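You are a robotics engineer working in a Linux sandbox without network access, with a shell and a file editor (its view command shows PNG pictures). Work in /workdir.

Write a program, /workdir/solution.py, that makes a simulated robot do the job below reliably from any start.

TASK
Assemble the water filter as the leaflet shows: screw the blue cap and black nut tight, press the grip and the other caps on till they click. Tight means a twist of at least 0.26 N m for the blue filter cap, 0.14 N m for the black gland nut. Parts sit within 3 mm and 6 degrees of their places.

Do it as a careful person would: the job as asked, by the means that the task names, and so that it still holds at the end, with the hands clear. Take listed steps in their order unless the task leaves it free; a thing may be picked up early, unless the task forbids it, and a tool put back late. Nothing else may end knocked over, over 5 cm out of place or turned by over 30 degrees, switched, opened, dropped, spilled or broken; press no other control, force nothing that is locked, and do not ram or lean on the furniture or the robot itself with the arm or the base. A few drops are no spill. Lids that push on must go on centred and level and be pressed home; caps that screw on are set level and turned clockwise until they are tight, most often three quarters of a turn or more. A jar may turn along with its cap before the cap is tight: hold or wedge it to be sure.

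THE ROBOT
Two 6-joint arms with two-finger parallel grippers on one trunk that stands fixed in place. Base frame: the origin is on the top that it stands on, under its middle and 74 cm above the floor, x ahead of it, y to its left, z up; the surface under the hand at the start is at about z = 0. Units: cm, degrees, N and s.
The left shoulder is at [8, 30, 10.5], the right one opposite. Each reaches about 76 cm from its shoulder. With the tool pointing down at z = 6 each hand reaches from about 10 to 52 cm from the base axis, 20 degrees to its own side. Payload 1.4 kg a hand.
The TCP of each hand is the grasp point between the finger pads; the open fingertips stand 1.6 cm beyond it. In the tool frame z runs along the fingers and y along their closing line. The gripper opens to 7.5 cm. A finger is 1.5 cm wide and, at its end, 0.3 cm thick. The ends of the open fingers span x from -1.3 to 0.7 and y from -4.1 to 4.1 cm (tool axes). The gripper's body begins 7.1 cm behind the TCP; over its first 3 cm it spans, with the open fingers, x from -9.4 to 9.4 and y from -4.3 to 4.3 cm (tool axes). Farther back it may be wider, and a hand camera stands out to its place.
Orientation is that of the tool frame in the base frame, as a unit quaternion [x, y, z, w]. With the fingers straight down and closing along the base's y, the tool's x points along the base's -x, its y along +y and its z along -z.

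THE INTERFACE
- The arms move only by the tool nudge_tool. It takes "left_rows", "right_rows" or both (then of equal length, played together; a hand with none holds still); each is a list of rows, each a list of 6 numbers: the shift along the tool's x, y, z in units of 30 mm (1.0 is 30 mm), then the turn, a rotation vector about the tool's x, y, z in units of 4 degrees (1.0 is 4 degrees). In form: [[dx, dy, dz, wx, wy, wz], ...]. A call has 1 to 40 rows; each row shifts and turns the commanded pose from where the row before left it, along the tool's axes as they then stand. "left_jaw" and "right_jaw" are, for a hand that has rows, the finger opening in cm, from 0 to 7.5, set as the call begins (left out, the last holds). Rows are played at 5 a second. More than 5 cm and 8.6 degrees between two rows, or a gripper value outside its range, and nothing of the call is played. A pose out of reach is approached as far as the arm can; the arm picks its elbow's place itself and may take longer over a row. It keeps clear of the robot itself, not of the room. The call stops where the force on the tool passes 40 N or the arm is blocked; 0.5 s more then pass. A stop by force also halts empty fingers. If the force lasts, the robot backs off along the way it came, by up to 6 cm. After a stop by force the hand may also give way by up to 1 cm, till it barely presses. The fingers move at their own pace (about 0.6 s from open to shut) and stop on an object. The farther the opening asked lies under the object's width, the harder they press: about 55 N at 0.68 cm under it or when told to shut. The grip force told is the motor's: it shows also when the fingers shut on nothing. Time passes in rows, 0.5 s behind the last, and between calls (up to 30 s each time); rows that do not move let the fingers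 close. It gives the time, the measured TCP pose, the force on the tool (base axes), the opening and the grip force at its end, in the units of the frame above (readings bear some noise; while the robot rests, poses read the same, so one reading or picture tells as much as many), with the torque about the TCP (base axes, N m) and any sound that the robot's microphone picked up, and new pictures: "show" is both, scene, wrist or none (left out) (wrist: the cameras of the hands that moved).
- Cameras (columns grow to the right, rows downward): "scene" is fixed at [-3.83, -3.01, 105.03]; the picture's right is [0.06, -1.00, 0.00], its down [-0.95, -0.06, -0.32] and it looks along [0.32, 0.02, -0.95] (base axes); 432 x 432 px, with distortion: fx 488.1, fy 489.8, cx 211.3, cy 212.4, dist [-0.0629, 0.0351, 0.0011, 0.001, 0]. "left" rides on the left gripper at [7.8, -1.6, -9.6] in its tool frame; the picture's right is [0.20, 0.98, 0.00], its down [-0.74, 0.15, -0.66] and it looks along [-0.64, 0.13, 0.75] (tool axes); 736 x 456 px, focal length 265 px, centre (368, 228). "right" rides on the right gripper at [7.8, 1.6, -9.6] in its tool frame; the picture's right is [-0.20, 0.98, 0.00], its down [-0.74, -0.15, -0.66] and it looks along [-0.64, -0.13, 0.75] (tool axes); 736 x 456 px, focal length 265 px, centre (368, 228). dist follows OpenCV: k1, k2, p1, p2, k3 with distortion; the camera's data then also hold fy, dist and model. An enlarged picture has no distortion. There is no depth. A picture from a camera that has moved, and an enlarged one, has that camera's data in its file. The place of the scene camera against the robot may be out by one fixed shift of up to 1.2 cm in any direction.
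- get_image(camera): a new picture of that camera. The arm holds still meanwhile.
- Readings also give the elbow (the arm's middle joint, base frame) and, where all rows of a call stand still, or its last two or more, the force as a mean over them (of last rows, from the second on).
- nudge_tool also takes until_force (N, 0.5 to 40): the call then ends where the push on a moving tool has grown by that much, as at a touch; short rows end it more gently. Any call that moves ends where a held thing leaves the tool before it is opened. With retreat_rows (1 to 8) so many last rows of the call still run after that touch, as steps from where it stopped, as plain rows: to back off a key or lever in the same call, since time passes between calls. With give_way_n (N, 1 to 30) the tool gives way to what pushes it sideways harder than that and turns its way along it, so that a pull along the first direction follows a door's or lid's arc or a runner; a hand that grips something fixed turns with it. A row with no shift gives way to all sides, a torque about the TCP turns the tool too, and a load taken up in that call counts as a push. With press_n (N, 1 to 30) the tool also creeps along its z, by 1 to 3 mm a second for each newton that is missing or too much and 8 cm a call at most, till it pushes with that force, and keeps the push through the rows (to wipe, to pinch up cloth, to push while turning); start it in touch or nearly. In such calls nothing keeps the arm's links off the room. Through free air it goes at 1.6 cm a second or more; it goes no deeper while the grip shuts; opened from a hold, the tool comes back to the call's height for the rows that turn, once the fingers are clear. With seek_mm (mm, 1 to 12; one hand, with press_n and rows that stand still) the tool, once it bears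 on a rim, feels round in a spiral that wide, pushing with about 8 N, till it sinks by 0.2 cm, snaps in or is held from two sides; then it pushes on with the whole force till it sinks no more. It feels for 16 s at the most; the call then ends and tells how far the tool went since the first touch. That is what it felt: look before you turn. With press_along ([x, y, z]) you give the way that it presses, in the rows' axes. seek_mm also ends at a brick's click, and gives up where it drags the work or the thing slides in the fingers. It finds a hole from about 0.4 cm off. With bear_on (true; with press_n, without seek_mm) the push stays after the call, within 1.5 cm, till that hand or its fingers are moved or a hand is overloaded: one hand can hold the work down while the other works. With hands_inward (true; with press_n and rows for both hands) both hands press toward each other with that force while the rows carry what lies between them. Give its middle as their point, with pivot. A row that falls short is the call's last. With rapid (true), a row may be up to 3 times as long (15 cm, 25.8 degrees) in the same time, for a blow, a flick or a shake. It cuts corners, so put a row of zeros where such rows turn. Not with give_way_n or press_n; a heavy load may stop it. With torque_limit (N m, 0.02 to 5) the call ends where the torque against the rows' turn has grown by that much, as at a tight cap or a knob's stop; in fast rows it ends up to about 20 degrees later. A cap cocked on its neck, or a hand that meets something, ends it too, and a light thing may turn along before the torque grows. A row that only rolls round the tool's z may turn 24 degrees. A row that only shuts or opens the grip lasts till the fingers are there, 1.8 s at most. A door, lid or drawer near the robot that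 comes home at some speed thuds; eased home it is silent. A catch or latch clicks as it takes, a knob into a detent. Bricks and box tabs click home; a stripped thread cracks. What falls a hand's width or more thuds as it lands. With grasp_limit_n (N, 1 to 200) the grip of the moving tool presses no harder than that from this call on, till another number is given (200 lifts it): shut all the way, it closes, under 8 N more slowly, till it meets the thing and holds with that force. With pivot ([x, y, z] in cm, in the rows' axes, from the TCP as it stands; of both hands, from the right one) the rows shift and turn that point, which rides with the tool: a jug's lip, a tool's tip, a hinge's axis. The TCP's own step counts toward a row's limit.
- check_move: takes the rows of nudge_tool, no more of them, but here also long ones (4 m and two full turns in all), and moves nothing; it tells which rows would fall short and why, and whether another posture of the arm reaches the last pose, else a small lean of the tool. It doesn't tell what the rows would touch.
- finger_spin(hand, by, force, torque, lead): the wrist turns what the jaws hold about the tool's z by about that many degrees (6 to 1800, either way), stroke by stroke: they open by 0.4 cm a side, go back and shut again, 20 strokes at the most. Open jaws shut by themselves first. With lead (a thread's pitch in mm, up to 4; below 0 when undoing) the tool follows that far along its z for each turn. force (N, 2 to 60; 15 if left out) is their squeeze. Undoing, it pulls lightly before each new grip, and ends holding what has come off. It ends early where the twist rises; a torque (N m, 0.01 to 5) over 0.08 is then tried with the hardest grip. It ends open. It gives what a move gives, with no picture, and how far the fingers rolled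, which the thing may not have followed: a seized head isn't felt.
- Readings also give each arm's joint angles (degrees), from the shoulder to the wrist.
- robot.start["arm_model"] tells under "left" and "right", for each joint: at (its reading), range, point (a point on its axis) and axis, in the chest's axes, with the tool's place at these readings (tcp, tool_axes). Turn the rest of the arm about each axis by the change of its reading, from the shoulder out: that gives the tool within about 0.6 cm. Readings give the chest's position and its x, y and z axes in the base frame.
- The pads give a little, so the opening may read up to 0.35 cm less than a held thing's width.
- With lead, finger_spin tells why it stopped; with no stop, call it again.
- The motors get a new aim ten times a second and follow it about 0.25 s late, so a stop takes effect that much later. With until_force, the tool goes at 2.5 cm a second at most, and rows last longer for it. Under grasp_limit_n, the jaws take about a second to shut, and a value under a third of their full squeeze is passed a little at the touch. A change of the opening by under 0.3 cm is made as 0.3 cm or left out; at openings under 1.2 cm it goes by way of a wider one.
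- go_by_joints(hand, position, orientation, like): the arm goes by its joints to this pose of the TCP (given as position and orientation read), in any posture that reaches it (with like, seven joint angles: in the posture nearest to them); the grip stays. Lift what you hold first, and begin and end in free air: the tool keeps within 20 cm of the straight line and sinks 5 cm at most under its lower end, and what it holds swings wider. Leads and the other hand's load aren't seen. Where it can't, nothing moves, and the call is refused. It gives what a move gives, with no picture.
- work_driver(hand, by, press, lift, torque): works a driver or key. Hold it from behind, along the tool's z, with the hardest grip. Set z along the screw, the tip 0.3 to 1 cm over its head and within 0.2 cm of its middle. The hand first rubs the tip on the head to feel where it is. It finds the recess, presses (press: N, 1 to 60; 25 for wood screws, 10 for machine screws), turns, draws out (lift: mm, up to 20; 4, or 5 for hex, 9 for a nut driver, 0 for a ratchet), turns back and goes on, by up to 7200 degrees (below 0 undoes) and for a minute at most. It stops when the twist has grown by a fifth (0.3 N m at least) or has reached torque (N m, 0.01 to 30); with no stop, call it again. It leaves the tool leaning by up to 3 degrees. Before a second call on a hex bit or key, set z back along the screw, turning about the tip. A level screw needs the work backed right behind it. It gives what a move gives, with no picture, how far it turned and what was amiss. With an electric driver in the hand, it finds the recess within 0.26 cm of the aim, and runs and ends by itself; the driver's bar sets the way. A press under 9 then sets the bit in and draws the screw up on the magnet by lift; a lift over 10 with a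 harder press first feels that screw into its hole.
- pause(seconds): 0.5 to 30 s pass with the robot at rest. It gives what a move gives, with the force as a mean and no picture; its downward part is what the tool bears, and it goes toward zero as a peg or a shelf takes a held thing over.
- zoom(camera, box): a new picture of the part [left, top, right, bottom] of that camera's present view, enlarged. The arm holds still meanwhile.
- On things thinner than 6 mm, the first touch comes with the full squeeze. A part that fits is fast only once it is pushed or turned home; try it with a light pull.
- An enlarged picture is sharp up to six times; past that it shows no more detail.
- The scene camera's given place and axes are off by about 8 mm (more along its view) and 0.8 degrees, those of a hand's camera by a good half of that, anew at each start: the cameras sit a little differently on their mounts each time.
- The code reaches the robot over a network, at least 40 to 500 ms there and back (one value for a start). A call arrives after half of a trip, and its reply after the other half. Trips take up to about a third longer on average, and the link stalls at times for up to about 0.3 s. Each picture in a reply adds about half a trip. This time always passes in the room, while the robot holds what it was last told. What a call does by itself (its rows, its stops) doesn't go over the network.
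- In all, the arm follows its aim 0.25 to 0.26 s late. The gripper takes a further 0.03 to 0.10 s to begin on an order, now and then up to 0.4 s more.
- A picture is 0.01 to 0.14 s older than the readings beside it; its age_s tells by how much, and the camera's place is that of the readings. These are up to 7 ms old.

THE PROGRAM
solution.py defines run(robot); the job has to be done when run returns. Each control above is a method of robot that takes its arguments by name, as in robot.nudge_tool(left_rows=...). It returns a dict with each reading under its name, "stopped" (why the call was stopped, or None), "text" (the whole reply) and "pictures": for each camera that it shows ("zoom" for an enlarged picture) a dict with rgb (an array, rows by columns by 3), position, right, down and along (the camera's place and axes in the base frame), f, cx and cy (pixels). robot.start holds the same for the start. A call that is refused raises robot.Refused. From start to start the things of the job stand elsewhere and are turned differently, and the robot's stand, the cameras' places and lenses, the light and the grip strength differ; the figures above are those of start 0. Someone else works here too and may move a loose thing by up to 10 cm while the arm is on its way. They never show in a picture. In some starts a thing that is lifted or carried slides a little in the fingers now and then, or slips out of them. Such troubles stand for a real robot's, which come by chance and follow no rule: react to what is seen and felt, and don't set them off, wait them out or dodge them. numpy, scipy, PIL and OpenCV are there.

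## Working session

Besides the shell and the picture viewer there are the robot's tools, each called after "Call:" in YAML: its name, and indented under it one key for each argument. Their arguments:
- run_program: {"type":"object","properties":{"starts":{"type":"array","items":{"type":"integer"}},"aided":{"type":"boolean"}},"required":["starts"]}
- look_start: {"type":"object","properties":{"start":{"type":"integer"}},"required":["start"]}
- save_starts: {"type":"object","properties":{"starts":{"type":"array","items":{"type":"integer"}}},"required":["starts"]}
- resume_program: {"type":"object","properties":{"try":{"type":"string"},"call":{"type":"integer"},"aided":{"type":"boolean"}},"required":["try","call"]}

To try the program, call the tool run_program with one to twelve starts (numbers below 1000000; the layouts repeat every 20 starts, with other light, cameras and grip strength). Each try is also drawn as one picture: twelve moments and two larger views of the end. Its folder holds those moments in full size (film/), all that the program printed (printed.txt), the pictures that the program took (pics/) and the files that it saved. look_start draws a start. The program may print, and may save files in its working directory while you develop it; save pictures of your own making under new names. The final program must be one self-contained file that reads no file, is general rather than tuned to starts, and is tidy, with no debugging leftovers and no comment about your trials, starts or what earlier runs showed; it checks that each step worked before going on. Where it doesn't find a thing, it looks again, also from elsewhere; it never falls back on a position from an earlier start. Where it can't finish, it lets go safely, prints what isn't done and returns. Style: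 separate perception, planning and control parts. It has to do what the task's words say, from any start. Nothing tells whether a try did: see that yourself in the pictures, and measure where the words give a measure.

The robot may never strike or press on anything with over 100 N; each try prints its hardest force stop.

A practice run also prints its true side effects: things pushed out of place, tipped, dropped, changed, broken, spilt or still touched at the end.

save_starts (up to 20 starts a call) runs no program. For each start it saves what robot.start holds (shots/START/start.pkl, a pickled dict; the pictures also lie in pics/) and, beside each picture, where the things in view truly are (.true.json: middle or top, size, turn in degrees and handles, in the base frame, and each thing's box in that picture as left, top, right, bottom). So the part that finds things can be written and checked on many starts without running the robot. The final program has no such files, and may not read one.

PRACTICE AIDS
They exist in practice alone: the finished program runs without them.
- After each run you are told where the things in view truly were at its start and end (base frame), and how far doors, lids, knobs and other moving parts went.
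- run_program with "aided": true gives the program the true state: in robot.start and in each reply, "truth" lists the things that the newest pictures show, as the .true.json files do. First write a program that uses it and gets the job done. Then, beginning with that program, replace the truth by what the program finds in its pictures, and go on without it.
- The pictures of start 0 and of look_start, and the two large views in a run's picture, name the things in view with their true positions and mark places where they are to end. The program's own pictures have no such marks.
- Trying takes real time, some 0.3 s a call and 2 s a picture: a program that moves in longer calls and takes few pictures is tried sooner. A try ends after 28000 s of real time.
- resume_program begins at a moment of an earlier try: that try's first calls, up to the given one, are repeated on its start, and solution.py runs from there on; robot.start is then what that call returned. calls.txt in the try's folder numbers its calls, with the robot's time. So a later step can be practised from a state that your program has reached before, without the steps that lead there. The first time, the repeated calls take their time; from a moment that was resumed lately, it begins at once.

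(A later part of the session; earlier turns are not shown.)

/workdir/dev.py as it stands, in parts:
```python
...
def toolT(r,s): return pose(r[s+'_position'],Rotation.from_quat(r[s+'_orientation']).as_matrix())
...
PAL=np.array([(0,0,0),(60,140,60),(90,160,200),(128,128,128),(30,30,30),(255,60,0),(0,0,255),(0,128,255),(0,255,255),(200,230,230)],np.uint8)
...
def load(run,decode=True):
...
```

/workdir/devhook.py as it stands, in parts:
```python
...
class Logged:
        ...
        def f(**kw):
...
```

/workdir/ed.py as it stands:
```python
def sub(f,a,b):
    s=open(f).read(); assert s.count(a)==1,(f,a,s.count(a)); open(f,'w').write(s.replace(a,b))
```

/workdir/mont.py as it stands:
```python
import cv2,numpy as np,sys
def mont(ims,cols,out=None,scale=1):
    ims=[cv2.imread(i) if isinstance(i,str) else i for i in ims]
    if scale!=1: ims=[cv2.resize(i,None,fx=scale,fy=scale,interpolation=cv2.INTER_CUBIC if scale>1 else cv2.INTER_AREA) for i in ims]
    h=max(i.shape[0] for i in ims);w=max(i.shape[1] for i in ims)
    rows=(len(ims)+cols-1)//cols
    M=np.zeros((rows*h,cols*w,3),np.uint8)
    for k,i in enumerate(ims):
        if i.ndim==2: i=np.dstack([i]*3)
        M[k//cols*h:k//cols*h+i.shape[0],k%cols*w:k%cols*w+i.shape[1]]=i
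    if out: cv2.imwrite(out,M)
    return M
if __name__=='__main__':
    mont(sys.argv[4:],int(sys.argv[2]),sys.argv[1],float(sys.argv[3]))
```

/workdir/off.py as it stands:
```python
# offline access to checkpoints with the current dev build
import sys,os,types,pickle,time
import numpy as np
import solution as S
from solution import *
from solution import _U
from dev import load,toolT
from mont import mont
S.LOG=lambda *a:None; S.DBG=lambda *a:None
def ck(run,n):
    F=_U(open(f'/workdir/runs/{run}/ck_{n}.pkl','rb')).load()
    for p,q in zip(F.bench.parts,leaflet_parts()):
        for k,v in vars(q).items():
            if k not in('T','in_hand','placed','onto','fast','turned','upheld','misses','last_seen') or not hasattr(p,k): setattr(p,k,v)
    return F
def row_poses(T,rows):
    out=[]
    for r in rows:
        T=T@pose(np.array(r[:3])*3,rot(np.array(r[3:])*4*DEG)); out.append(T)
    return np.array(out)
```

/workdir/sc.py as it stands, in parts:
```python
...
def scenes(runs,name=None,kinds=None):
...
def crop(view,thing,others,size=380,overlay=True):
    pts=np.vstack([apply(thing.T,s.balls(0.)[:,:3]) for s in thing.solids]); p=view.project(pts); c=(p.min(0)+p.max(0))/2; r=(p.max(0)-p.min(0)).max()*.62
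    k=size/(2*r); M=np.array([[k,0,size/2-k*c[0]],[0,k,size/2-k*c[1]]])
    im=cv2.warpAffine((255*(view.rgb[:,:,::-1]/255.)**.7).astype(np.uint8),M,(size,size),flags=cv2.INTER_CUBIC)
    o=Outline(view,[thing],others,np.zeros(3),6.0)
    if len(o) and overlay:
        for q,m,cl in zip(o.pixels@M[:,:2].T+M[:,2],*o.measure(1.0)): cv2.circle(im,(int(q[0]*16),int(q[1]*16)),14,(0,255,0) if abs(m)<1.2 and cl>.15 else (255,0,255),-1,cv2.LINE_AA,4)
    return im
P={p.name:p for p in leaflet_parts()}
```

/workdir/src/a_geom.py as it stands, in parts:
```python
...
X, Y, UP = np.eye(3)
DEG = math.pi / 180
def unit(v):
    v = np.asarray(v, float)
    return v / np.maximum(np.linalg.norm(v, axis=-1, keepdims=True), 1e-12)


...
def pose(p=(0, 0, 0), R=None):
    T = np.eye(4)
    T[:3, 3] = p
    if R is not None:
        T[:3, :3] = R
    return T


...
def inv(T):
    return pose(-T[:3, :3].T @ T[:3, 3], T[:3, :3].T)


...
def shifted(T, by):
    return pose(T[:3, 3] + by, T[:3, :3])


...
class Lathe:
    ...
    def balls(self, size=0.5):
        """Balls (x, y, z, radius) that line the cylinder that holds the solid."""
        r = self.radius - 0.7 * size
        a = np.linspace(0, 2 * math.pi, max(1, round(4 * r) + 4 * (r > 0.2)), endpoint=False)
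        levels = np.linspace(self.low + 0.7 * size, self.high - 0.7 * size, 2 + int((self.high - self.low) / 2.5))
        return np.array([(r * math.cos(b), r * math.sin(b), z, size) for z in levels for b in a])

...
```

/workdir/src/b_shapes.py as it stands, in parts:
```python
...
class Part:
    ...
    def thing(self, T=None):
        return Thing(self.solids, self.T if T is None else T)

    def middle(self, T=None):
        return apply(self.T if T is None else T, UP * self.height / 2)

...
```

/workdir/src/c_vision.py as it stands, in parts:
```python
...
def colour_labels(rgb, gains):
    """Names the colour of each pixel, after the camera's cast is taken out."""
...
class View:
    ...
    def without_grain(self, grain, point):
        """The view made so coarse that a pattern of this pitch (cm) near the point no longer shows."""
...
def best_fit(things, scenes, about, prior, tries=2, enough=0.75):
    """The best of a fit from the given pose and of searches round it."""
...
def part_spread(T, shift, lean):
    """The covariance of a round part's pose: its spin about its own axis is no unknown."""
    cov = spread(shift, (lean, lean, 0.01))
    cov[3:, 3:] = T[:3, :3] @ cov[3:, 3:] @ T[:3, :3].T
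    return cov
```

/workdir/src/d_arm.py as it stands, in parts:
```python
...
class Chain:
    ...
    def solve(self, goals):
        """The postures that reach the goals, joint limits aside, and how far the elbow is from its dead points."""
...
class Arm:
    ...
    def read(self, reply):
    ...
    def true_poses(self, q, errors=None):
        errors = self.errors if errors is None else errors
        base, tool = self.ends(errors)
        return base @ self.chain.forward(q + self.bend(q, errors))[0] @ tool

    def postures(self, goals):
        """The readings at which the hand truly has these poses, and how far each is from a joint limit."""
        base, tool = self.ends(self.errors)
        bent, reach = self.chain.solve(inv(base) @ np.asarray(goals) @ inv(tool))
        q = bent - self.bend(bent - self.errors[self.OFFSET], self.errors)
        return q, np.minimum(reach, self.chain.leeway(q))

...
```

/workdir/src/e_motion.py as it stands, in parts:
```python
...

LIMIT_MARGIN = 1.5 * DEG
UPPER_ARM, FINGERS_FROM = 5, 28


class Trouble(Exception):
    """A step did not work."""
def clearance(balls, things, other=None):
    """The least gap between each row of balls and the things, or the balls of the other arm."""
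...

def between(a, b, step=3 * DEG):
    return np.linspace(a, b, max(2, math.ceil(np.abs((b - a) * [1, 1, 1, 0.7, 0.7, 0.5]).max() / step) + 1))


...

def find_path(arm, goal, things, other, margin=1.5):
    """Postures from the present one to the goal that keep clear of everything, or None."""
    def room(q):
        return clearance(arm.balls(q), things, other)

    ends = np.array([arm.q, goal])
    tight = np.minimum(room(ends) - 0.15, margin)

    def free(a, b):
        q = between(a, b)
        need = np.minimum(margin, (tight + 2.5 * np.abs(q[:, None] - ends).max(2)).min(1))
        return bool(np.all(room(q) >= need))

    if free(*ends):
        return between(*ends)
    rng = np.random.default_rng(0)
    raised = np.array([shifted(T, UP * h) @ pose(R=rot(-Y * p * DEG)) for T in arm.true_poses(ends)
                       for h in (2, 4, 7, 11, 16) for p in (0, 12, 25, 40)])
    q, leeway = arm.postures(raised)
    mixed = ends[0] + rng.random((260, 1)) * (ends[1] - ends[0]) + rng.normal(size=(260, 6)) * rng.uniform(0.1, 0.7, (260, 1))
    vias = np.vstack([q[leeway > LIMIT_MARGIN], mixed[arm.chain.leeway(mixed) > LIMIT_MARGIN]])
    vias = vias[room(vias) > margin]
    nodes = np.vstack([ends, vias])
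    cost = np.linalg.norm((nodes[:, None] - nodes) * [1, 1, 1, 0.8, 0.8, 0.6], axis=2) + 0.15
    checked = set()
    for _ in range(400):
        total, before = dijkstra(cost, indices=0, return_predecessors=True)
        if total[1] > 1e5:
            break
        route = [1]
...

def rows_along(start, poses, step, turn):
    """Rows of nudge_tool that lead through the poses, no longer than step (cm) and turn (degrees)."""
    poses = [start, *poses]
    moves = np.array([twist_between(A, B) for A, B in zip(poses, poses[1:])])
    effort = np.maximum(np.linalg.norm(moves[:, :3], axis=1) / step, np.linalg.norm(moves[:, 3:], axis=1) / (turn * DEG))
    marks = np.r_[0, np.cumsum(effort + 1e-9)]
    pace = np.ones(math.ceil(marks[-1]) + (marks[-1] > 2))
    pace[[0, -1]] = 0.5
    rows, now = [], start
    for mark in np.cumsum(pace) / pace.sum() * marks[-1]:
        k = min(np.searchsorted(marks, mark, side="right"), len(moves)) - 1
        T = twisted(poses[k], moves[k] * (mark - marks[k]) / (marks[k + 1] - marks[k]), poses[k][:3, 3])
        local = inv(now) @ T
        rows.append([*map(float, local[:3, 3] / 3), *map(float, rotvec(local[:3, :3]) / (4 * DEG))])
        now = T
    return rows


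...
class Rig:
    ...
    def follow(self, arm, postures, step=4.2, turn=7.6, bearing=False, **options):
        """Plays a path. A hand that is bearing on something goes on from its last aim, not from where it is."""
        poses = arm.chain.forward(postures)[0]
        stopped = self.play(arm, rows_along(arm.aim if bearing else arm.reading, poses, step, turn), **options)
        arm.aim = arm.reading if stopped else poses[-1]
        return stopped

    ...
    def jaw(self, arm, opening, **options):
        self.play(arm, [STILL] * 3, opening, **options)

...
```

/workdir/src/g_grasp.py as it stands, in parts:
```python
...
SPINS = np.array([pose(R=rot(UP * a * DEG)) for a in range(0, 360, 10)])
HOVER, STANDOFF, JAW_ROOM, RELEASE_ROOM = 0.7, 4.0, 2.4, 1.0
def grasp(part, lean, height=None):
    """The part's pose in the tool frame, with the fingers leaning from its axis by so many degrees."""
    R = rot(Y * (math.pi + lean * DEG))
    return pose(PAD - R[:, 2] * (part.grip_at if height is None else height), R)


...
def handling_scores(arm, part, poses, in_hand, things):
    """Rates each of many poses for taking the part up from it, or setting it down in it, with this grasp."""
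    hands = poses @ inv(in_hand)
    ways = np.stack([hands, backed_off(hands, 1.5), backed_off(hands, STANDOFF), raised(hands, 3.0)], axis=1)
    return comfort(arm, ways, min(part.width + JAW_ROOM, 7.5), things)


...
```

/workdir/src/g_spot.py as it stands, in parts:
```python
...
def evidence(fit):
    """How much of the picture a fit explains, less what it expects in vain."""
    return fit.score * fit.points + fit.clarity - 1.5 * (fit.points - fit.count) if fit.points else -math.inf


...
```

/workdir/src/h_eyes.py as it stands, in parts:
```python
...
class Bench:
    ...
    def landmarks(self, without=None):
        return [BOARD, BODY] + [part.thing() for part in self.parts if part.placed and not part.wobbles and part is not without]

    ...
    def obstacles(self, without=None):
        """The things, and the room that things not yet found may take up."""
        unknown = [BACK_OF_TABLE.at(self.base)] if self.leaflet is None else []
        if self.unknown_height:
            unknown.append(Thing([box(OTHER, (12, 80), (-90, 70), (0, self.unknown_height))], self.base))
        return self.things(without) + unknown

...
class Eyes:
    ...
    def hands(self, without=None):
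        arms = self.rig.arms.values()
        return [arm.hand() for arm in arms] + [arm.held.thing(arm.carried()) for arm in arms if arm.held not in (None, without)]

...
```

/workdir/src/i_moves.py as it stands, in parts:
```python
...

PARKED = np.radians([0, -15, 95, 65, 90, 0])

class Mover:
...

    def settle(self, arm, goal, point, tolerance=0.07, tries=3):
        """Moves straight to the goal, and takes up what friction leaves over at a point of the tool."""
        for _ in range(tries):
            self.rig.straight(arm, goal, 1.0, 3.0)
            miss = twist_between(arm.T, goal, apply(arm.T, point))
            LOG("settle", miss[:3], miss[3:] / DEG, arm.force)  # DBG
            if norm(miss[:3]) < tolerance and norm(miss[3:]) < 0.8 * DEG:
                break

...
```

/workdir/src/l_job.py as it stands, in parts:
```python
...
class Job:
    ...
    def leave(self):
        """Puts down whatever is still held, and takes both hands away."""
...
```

```bash
cd /workdir; export OMP_NUM_THREADS=1 OPENBLAS_NUM_THREADS=1; cat >> off.py <<'EOF'
def last_pose(L,i,s):
    while s+'_position' not in L[i][2]: i-=1
    return toolT(L[i][2],s)
def trace(F,L,i,things,gap=None):
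    n,kw,r=L[i]
    for s in('left','right'):
        if s+'_rows' in kw:
            a=F.rig.arms[s]; Ts=row_poses(last_pose(L,i-1,s),kw[s+'_rows']); q=a.chain.solve(Ts)[0]
            c=clearance(a.balls(q,gap or r[s+'_finger_gap']),things)
            print(i,s,'gap',r[s+'_finger_gap'],'min',c.min().round(2),c.round(1)); return a.true_poses(q)
EOF
python - <<'EOF'
from off import *
F=ck('023_start211',399); L=load('023_start211'); p=F.bench.parts[8]
for i in range(396,413):
    if L[i][0]=='nudge_tool':
        Ts=trace(F,L,i,[p.thing()]+F.bench.landmarks()[1:])
        if i in(400,401,409,410): print(Ts[::2,:3,3].round(1).tolist())
ims=[L[i][2]['pictures'][k]['rgb'][:,:,::-1] for i in (382,402,411,413) for k in L[i][2]['pictures']]
mont(ims,2,'v/a.jpg')
EOF
```

```text
396 left gap 1.98 min 0.32 [0.3 0.3 0.3]
397 left gap 1.98 min 0.22 [0.2 0.2]
400 left gap 1.98 min -0.08 [-0.1  2.7  5.   9.   9.   9.   9.   9.   9.   9.   9.   9.   9. ]
[[0.2, 3.9, 16.0], [4.1, 8.9, 14.4], [7.1, 14.4, 12.9], [9.2, 20.2, 11.3], [10.4, 26.3, 9.9], [10.6, 32.4, 8.5], [10.2, 37.0, 7.4]]
401 left gap 6.24 min 9.0 [9. 9. 9.]
[[10.1, 36.8, 7.5], [10.1, 36.8, 7.5]]
404 left gap 6.24 min 9.0 [9. 9. 9. 9. 9. 9.]
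405 left gap 6.24 min 9.0 [9.]
406 left gap 3.78 min 9.0 [9. 9. 9. 9. 9. 9.]
407 left gap 3.78 min 9.0 [9. 9. 9. 9. 9.]
409 right gap 2.37 min 9.0 [9. 9. 9. 9. 9. 9. 9. 9. 9. 9.]
[[-8.1, -4.4, 21.7], [-4.7, -8.2, 22.2], [-2.2, -12.6, 22.9], [-0.5, -17.5, 23.5], [0.3, -22.6, 24.2]]
410 left gap 3.78 min 2.24 [9.  9.  9.  9.  9.  9.  9.  9.  9.  9.  9.  9.  9.  9.  9.  9.  3.2 2.2 2.4]
[[11.6, 36.6, 7.1], [13.4, 32.1, 10.2], [14.3, 27.5, 13.3], [14.5, 22.7, 16.6], [13.9, 18.1, 19.8], [12.6, 13.6, 23.2], [10.0, 9.8, 23.8], [6.3, 6.8, 22.1], [2.3, 4.3, 20.6], [-1.0, 2.8, 19.6]]
412 right gap 2.37 min 8.39 [9.  9.  9.  9.  9.  8.6 8.4]
```

View /workdir/v/a.jpg

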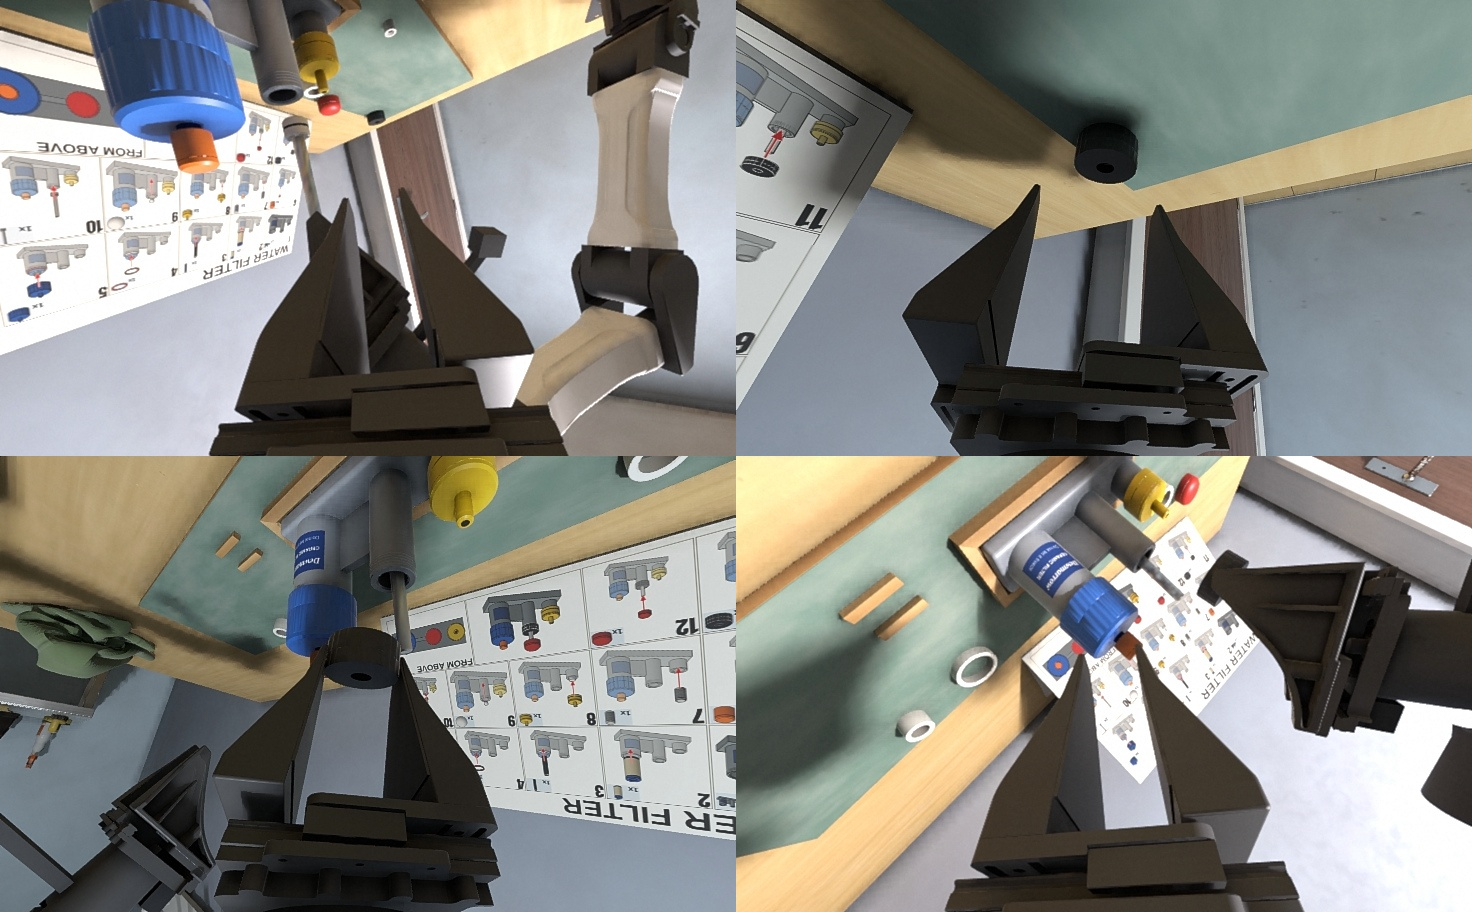

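```bash
cd /workdir; export OMP_NUM_THREADS=1 OPENBLAS_NUM_THREADS=1; for r in runs/023_start*; do grep -B4 "isn't seen where" $r/dbg.txt | grep -E "examine|refit|made out|looks" | cut -c1-130 | sed "s/^/${r: -3} /" | awk '{printf "%s%s", $0, (/looks|refit/?"\n":" | ")}' | sed -E 's/\[[-0-9. ]+\] \[[-0-9. ]+\] sup/sup/; s/\| [0-9a-z]+ \[[0-9]+ [0-9]+s [0-9]+m\] +/| /g' | head -5; echo; done
```

```text
201 [134 194s 14m]     examine blue cap sup 0.3 34 sc 0.36 | made out [-14.12 -13.9    3.07] 101.81 | 

205 [457 789s 57m]     examine red grip sup 0.32 55 sc 0.51 | made out [19.37 27.63  2.14] 76.61 | 

207 [250 474s 32m]     examine orange cap sup 0.95 199 sc 1.06 | made out [ -2.61 -30.     2.44] 0.4 | looks 0.58 0.0 True
207 [537 1013s 67m]     examine red grip sup 0.33 35 sc 0.31 | made out [10.74 40.01  2.64] 0.07 | 

211 [456 693s 48m]     examine black nut sup 0.66 159 sc 0.83 | made out [-6.59  0.94  2.4 ] 179.89 | looks 0.43 0.27 True
211 [467 721s 49m]     examine black nut sup 0.69 165 sc 0.81 | made out [-6.52  0.98  2.4 ] 179.83 | looks 0.42 0.11 True
211 [474 735s 50m]     examine black nut sup 0.83 150 sc 0.95 | made out [-6.57  0.95  2.4 ] 0.29 | looks 0.52 0.16 True
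211 [483 758s 51m]     examine black nut sup 0.64 161 sc 0.85 | made out [-6.54  0.98  2.4 ] 179.61 | looks 0.42 0.11 True

215 [410 749s 52m]     examine black nut sup 0.91 169 sc 1.14 | made out [18.53 25.07  0.9 ] 0.09 | looks 0.52 0.06 True
215 [419 764s 52m]     examine black nut sup 0.95 177 sc 1.05 | made out [18.64 24.98  0.91] 0.29 | looks 0.5 0.02 True
215 [427 779s 53m]     examine black nut sup 0.89 168 sc 0.91 | made out [18.75 25.03  0.92] 0.79 | looks 0.5 0.05 True
215 [435 793s 54m]     examine black nut sup 0.86 164 sc 0.97 | made out [18.59 24.92  0.91] 0.14 | looks 0.54 0.21 True
215 [444 806s 54m]     examine black nut sup 0.85 161 sc 0.84 | made out [18.78 25.11  0.92] 0.78 | looks 0.5 0.02 True
```

```bash
cd /workdir; export OMP_NUM_THREADS=1 OPENBLAS_NUM_THREADS=1; python - <<'EOF'
from off import *
from sc import crop,scenes,P
from dev import PAL
import sc
ims=[]
for r,ns in (('023_start207',(250,537)),('023_start205',(457,)),('023_start211',(456,467)),('023_start215',(410,435)),('023_start201',(134,))):
  L=load(r,False)
  for run,n,kind,nm,T,Sc in scenes(r,None,('examine',)):
    if n in ns:
      import glob
      F=ck(r,max(k for k in (int(f.split('_')[-1][:-4]) for f in glob.glob(f'runs/{r}/ck_*.pkl')) if k<n))
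      side=L[n][1]['camera']; v,o=Sc[0]; g=F.rig.arms[side].gains
      lab=PAL[colour_labels(v.rgb,g)]
      im=(255*(v.rgb[:,:,::-1]/255.)**.7).astype(np.uint8)
      a=cv2.resize(np.vstack([im,lab]),None,fx=.6,fy=.6,interpolation=cv2.INTER_AREA); cv2.putText(a,f'{r[-3:]} {n} {nm}',(3,15),0,.5,(0,0,255),1); ims.append(a)
mont(ims,4,'v/a.jpg')
EOF
```

```text
(no output)
```

View /workdir/v/a.jpg

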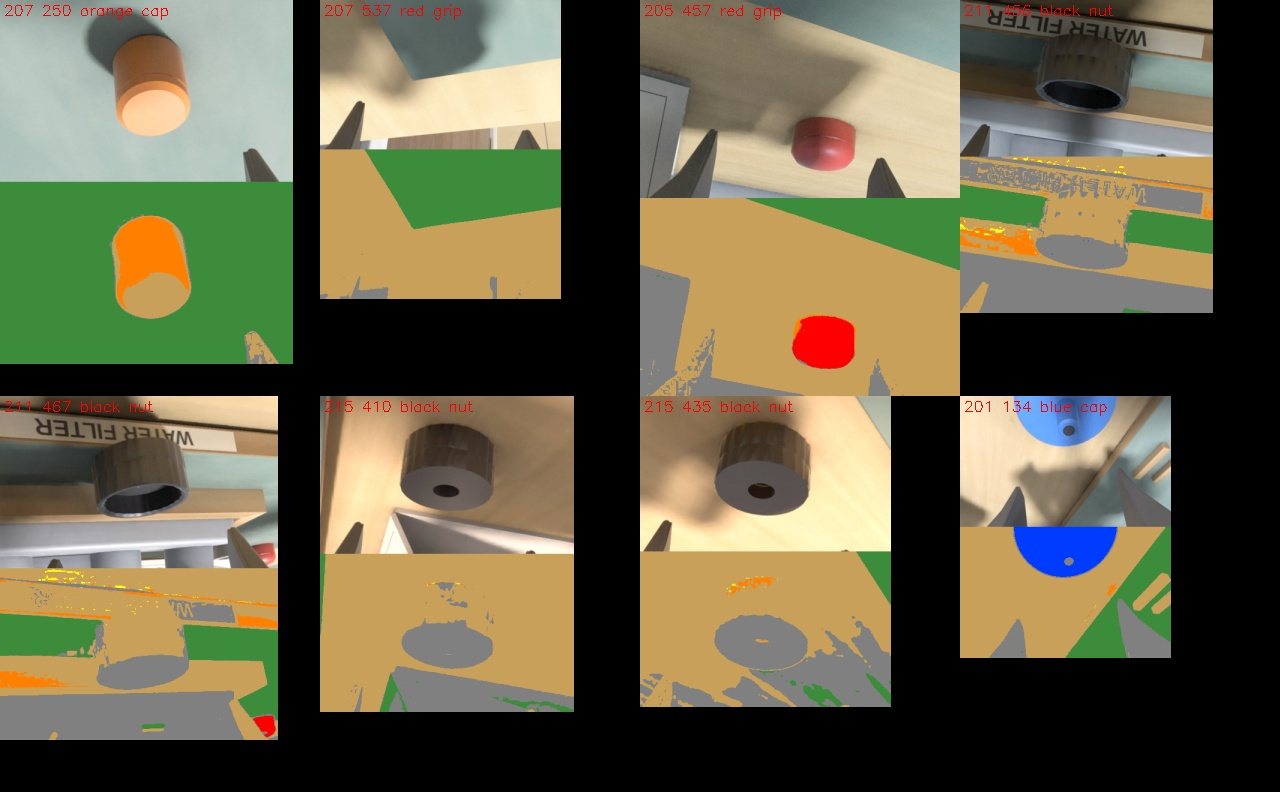

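```bash
cd /workdir; export OMP_NUM_THREADS=1 OPENBLAS_NUM_THREADS=1; grep -E "orange" runs/023_start206/dbg.txt | cut -c1-150 | head -12; ls runs/023_start206/ck*; python - <<'EOF'
from off import *
from sc import crop,scenes,P
ims=[]
for run,n,kind,nm,T,Sc in scenes('023_start206','orange cap'):
    v,o=Sc[0]; print(n,P[nm].middle(T),T[:3,2]); 
    if len(ims)<3: ims.append((255*(v.rgb[:,:,::-1]/255.)**.7).astype(np.uint8))
for run,n,kind,nm,T,Sc in scenes('023_start211','black nut',('examine',)):
    v,o=Sc[0]
    if n in(470,474): ims+=[crop(v,P[nm].thing(T),o,400),crop(v,P[nm].thing(T),o,400,False)]
mont(ims,4,'v/a.jpg')
EOF
```

```text
[26 30s 2m]     examine orange cap [-0. -0.  0.] [ 0.03 -0.01 -0.01] sup 0.75 97 sc 1.37
[26 30s 2m] FOUND orange cap [ 14.63 -33.59   1.  ] 90.59
[231 390s 29m] SAVE orange cap
[231 390s 29m] TROUBLE no hand can take the orange cap as it seems to lie
[235 395s 29m]     examine orange cap [-0.02  0.01 -0.04] [-0.02  0.    0.  ] sup 0.77 123 sc 1.25
[235 395s 29m] FOUND orange cap [ 14.58 -33.59   0.97] 90.76
[235 395s 29m] TROUBLE no hand can take the orange cap as it seems to lie
[237 395s 29m]     examine orange cap [ 0.   -0.   -0.01] [ 0.   -0.   -0.01] sup 0.86 125 sc 1.19
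[237 395s 29m] FOUND orange cap [ 14.64 -33.65   1.02] 87.66
[237 395s 29m] TROUBLE no hand can take the orange cap as it seems to lie
[239 395s 29m]     examine orange cap [-0.01  0.    0.  ] [-0.01  0.    0.02] sup 0.75 121 sc 1.29
[239 395s 29m] FOUND orange cap [ 14.55 -33.59   1.  ] 90.75
runs/023_start206/ck_100.pkl
runs/023_start206/ck_139.pkl
runs/023_start206/ck_174.pkl
runs/023_start206/ck_231.pkl
runs/023_start206/ck_38.pkl
runs/023_start206/ck_69.pkl
26 [ 14.63 -33.59   1.  ] [-0.24 -0.97 -0.01]
235 [ 14.58 -33.59   0.97] [-0.23 -0.97 -0.01]
237 [ 14.64 -33.65   1.02] [ 0.97 -0.23  0.04]
239 [ 14.55 -33.59   1.  ] [-0.23 -0.97 -0.01]
241 [ 14.6  -33.6    1.01] [-0.23 -0.97 -0.01]
243 [ 14.56 -33.59   1.01] [-0.23 -0.97 -0.01]
```

View /workdir/v/a.jpg

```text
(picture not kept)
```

```bash
cd /workdir; export OMP_NUM_THREADS=1 OPENBLAS_NUM_THREADS=1; python - <<'EOF'
from sc import *
from src.g_spot import *
ims=[]; p=P['orange cap']
A=list(scenes('023_start206','orange cap'))
good=[a for a in A if a[1]==237][0][4]
for run,n,kind,nm,T,Sc in A[:3]:
    v,o=Sc[0]; size=math.hypot(p.radius,p.height/2); w=v.without_grain(size/40,p.middle(T))
    for T0 in (A[0][4],good):
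        f=best_fit([p.thing(T0)],[(w,o)],p.middle(T0),part_spread(T0,(.15,.15,.1),6),4,2)
        print(n,p.middle(f.T),f.T[:3,2],round(evidence(f)),f.points,f.count,round(f.score,2),round(f.clarity))
        ims.append(crop(v,p.thing(f.T),o,300))
mont(ims,6,'v/a.jpg')
EOF
```

```text
26 [ 14.63 -33.59   1.01] [-0.24 -0.97 -0.01] 223 134 101 1.32 95
26 [ 14.66 -33.63   1.  ] [ 0.97 -0.24  0.05] 206 118 101 1.17 94
235 [ 14.63 -33.6    1.02] [-0.23 -0.97 -0.01] 189 177 123 1.0 92
235 [ 14.65 -33.64   1.01] [ 0.97 -0.23  0.04] 220 154 130 1.11 85
237 [ 14.59 -33.6    1.01] [-0.23 -0.97 -0.01] 186 176 119 1.01 95
237 [ 14.64 -33.65   1.01] [ 0.97 -0.23  0.02] 205 155 121 1.13 81
```

View /workdir/v/a.jpg

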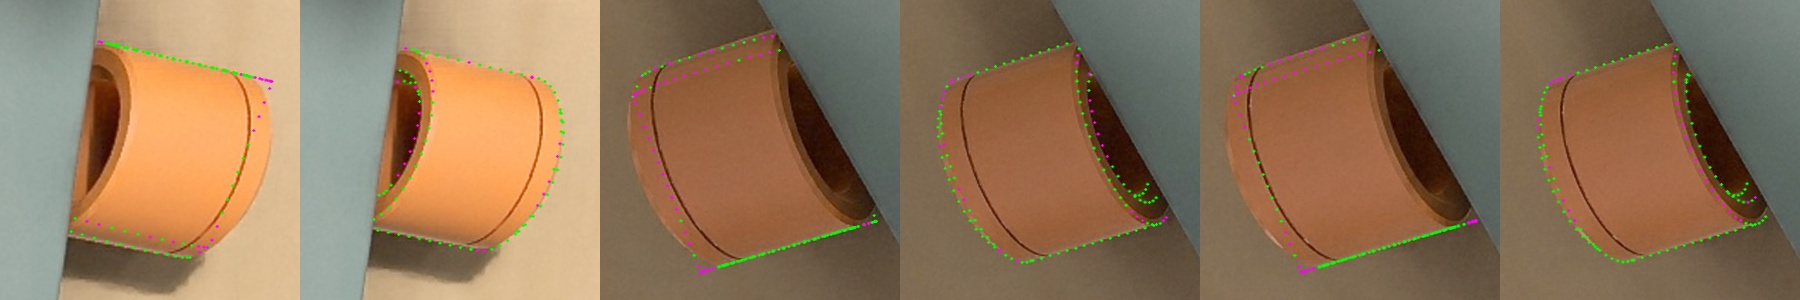

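```bash
cd /workdir; export OMP_NUM_THREADS=1 OPENBLAS_NUM_THREADS=1; python - <<'EOF'
from off import *
from sc import scenes
F=ck('023_start206',231); p=F.bench.parts[4]; p.T=[a for a in scenes('023_start206','orange cap') if a[1]==237][0][4]
things=F.bench.obstacles(p); a=F.rig.arms['right']
print(F.bench.leaflet[:3,3])
for sign in(1,-1):
  for lean in range(70,160,10):
    ih=grasp(p,sign*lean); hands=p.T@SPINS@inv(ih); q,lee=a.postures(hands); ok=lee>0
    for k in np.flatnonzero(ok):
        if hands[k][2,2]<-.6 and abs(hands[k][2,1])<.25:
            b=a.balls(q[k][None],p.width+JAW_ROOM)
            print(sign*lean,k,np.degrees(q[k]).round(),(lee[k]/DEG).round(1),[clearance(b,[t])[0].round(2) for t in things[:4]],handling_scores(a,p,(p.T@SPINS[k])[None],ih,things))
EOF
```

```text
[21.17 -0.26  0.1 ]
90 0 [-18.  50.  55.  70.  93.  -2.] 9.9 [np.float64(0.68), np.float64(9.0), np.float64(7.95), np.float64(-0.08)] [-inf]
90 1 [-22.  53.  52.  73.  83.  -6.] 8.8 [np.float64(0.29), np.float64(9.0), np.float64(9.0), np.float64(-0.13)] [-inf]
90 35 [-14.  50.  57.  69. 103.   1.] 10.5 [np.float64(0.28), np.float64(9.0), np.float64(6.31), np.float64(-0.03)] [-inf]
100 0 [-18.  38.  76.  52.  91.  -3.] 16.8 [np.float64(0.6), np.float64(9.0), np.float64(7.58), np.float64(-0.14)] [-inf]
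100 1 [-22.  40.  73.  54.  81.  -5.] 16.0 [np.float64(0.21), np.float64(9.0), np.float64(9.0), np.float64(-0.22)] [-inf]
100 35 [-14.  38.  77.  50. 102.  -1.] 17.3 [np.float64(0.2), np.float64(9.0), np.float64(6.0), np.float64(-0.01)] [-inf]
110 0 [-19.  29.  92.  35.  90.  -3.] 22.2 [np.float64(0.53), np.float64(9.0), np.float64(7.92), np.float64(-0.18)] [-inf]
110 1 [-23.  30.  90.  37.  79.  -4.] 21.6 [np.float64(0.15), np.float64(9.0), np.float64(9.0), np.float64(-0.34)] [-inf]
110 35 [-14.  28.  93.  33. 101.  -2.] 22.7 [np.float64(0.13), np.float64(9.0), np.float64(6.09), np.float64(-0.1)] [-inf]
120 0 [-19.  21. 106.  18.  89.  -3.] 25.0 [np.float64(0.47), np.float64(9.0), np.float64(7.48), np.float64(-0.21)] [-inf]
120 1 [-24.  23. 105.  20.  78.  -2.] 25.6 [np.float64(0.08), np.float64(9.0), np.float64(9.0), np.float64(-0.48)] [-inf]
120 35 [-15.  21. 108.  17. 100.  -4.] 24.5 [np.float64(0.07), np.float64(9.0), np.float64(6.44), np.float64(-0.2)] [-inf]
130 0 [-20.  16. 119.   1.  87.  -3.] 20.7 [np.float64(0.42), np.float64(9.0), np.float64(9.0), np.float64(-0.37)] [-inf]
130 1 [-24.  17. 118.   3.  77.   0.] 21.2 [np.float64(0.03), np.float64(9.0), np.float64(9.0), np.float64(-0.64)] [-inf]
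130 35 [-15.  16. 120.  -1.  98.  -6.] 20.3 [np.float64(0.02), np.float64(9.0), np.float64(7.34), np.float64(-0.74)] [-inf]
140 0 [-21.  13. 131. -17.  86.  -2.] 16.9 [np.float64(-1.44), np.float64(9.0), np.float64(9.0), np.float64(-2.94)] [-inf]
140 1 [-25.  14. 129. -16.  76.   3.] 17.3 [np.float64(-1.15), np.float64(9.0), np.float64(9.0), np.float64(-2.65)] [-inf]
140 35 [-16.  13. 132. -19.  96.  -7.] 16.5 [np.float64(-1.76), np.float64(9.0), np.float64(8.51), np.float64(-3.26)] [-inf]
```

```bash
cd /workdir; cat ed.py; python - <<'EOF'
from ed import sub
f='src/e_motion.py'
sub(f,'''LIMIT_MARGIN = 1.5 * DEG
''','''LIMIT_MARGIN = 1.5 * DEG
FREE_AIR, PATH_MARGIN = 1.2, 2.0
''')
sub(f,'def between(a, b, step=3 * DEG):','def between(a, b, step=2 * DEG):')
sub(f,'''def find_path(arm, goal, things, other, margin=1.5):
    """Postures from the present one to the goal that keep clear of everything, or None."""
    def room(q):
        return clearance(arm.balls(q), things, other)

    ends = np.array([arm.q, goal])
    tight = np.minimum(room(ends) - 0.15, margin)

    def free(a, b):
        q = between(a, b)
        need = np.minimum(margin, (tight + 2.5 * np.abs(q[:, None] - ends).max(2)).min(1))
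        return bool(np.all(room(q) >= need))
''','''def way_out(arm, q, things):
    """Postures that lead from q straight out into free air. Only q, if it is there already or has no such way."""
    T, ways = arm.true_poses(q[None])[0], [(-math.inf, q[None])]
    if clearance(arm.balls(q[None]), things)[0] < FREE_AIR:
        for direction in [UP] if arm.held else [unit(UP - T[:3, 2]), UP, -T[:3, 2]]:
            way, leeway = arm.postures([shifted(T, by * direction) for by in np.arange(0.5, 12, 0.5)])
            room = clearance(arm.balls(way), things)
            count = np.argmax(room > FREE_AIR + 0.3) + 1
            if room[count - 1] > FREE_AIR and leeway[:count].min() > -0.5 * DEG:
                ways.append((room[:count].min() - 0.01 * count, np.vstack([q, way[:count]])))
    return max(ways, key=lambda pair: pair[0])[1]


def find_path(arm, goal, things, other):
    """Postures from the present one to the goal that keep clear of everything, or None."""
    def room(q):
        return clearance(arm.balls(q), things, other)

    ends = np.array([arm.q, goal])
    tight = np.minimum(room(ends) - 0.15, PATH_MARGIN)

    def free(a, b):
        q = between(a, b)
        need = np.minimum(PATH_MARGIN, (tight + 4 * np.abs(q[:, None] - ends).max(2)).min(1))
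        return bool(np.all(room(q) >= need))
''')
sub(f,'vias = vias[room(vias) > margin]','vias = vias[room(vias) > PATH_MARGIN]')
sub(f,'''def rows_along(start, poses, step, turn):
    """Rows of nudge_tool that lead through the poses, no longer than step (cm) and turn (degrees)."""''','''def rows_along(start, poses, step, turn):
    """Rows of nudge_tool that lead through the poses, no longer than step (cm) and turn (degrees) on the way to each."""''')

f='src/i_moves.py'
s=open(f).read()
a=s.index('PARKED = '); b=s.index('    def settle(')
s=s[:a]+'''PARKED = np.radians([(outward, -15, 95, 65, 90, 0) for outward in (0, -30, -55)])
ARMS_APART = 1.5


class Mover:
    def __init__(self, rig, bench, eyes):
        self.rig, self.bench, self.eyes = rig, bench, eyes
        self.seeds = itertools.count()

    def other_balls(self, arm):
        other = self.rig.other(arm)
        return other.balls(other.q[None])[0] + (0, 0, 0, ARMS_APART)

    def room(self, arm, gap=None):
        return clearance(arm.balls(arm.q[None], gap), self.bench.obstacles())[0]

    def get_clear(self, arm):
        """Draws the hand straight back from whatever it is close to. A held part is lifted straight out."""
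        if arm.held is None and arm.grip > 8:
            self.rig.jaw(arm, arm.gap + RELEASE_ROOM + 0.4)
        way = way_out(arm, arm.q, self.bench.obstacles())
        if len(way) > 1:
            self.rig.follow(arm, way[1:], 1.5, 4.0)

    def travel(self, arm, q, shoo=True):
        """Takes the arm to a posture round all that is in the way, slowly where it is tight. Returns whether it found a way."""
        other, things = self.rig.other(arm), self.bench.obstacles()
        way_in = way_out(arm, q, things)[::-1]
        balls = arm.balls(way_in[[0, -1]])
        if shoo and clearance(balls, [], self.other_balls(arm)).min() < 3:
            self.park(other, balls.reshape(-1, 4))
        if clearance(arm.balls(way_in), things, self.other_balls(arm)).min() < 0.05:
            return False
        self.get_clear(arm)
        path = find_path(arm, way_in[0], things, self.other_balls(arm))
        if path is None:
            return shoo and self.travel(other, PARKED[-1], False) and self.travel(arm, q, False)
        pace = np.clip(clearance(arm.balls(path), things) / 4, 0.45, 1) * (1 if arm.held is None else 0.75)
        stopped = self.rig.follow(arm, path, 4.2 * pace, 7.8 * pace)
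        if len(way_in) > 1 and not stopped and np.abs(arm.q - way_in[0]).max() < 5 * DEG:
            stopped = self.rig.follow(arm, way_in[1:], 1.5, 4.0)
        if stopped or np.abs(arm.q - q).max() > 5 * DEG:
            raise Trouble(f"the {arm.side} arm was held up on its way: {stopped}")
        return True

    def park(self, arm, keep_off=None):
        """Takes the arm up out of the way, and as far outward as it takes to keep off the other arm or these balls."""
        room = clearance(arm.balls(PARKED), [], self.other_balls(arm) if keep_off is None else keep_off)
        q = PARKED[np.minimum(room, 5).argmax()]
        return np.abs(arm.q - q).max() < 3 * DEG or self.travel(arm, q, False)

    def go(self, arm, T, jaw=None):
        """Takes the hand to a pose. The fingers get the opening `jaw` in free air, before they leave."""
        if jaw is not None and abs(min(jaw, 7.5) - arm.gap) > 0.3:
            self.get_clear(arm)
            if min(self.room(arm, gap) for gap in np.linspace(arm.gap, min(jaw, 7.5), 4)) < 0.4:
                self.park(arm)
            self.rig.jaw(arm, jaw)
        q, leeway = arm.postures(T[None])
        if leeway[0] < 0 or not self.travel(arm, q[0]):
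            raise Trouble(f"the {arm.side} arm finds no way")

'''+s[b:]
open(f,'w').write(s)
EOF
grep -n "own = \|pairs" src/e_motion.py; python - <<'EOF'
import os; os.environ['OMP_NUM_THREADS']='1'
import sys; sys.path.insert(0,'/workdir')
from off import *
F=ck('023_start216',486)
for a in F.arms:
    print(clearance(a.balls(np.radians([(o,-15,95,65,90,0) for o in (0,-30,-55)])),[]), a.true_poses(np.radians([(o,-15,95,65,90,0) for o in (0,-30,-55)]))[:,:3,3])
EOF
```

```text
def sub(f,a,b):
    s=open(f).read(); assert s.count(a)==1,(f,a,s.count(a)); open(f,'w').write(s.replace(a,b))
25:    own = balls[:, 16:, None], balls[:, None, :UPPER_ARM]
26:    pairs = [own] if other is None else [own, (balls[:, :, None], other[None, None])]
27:    for a, b in pairs:
[9. 9. 9.] [[  0.24  41.04  24.13]
 [ -3.44  55.18  24.09]
 [-11.62  64.25  23.99]]
[8.76 8.76 8.76] [[  0.38 -19.04  23.2 ]
 [ -3.36 -32.46  23.23]
 [-11.31 -40.97  23.17]]
```

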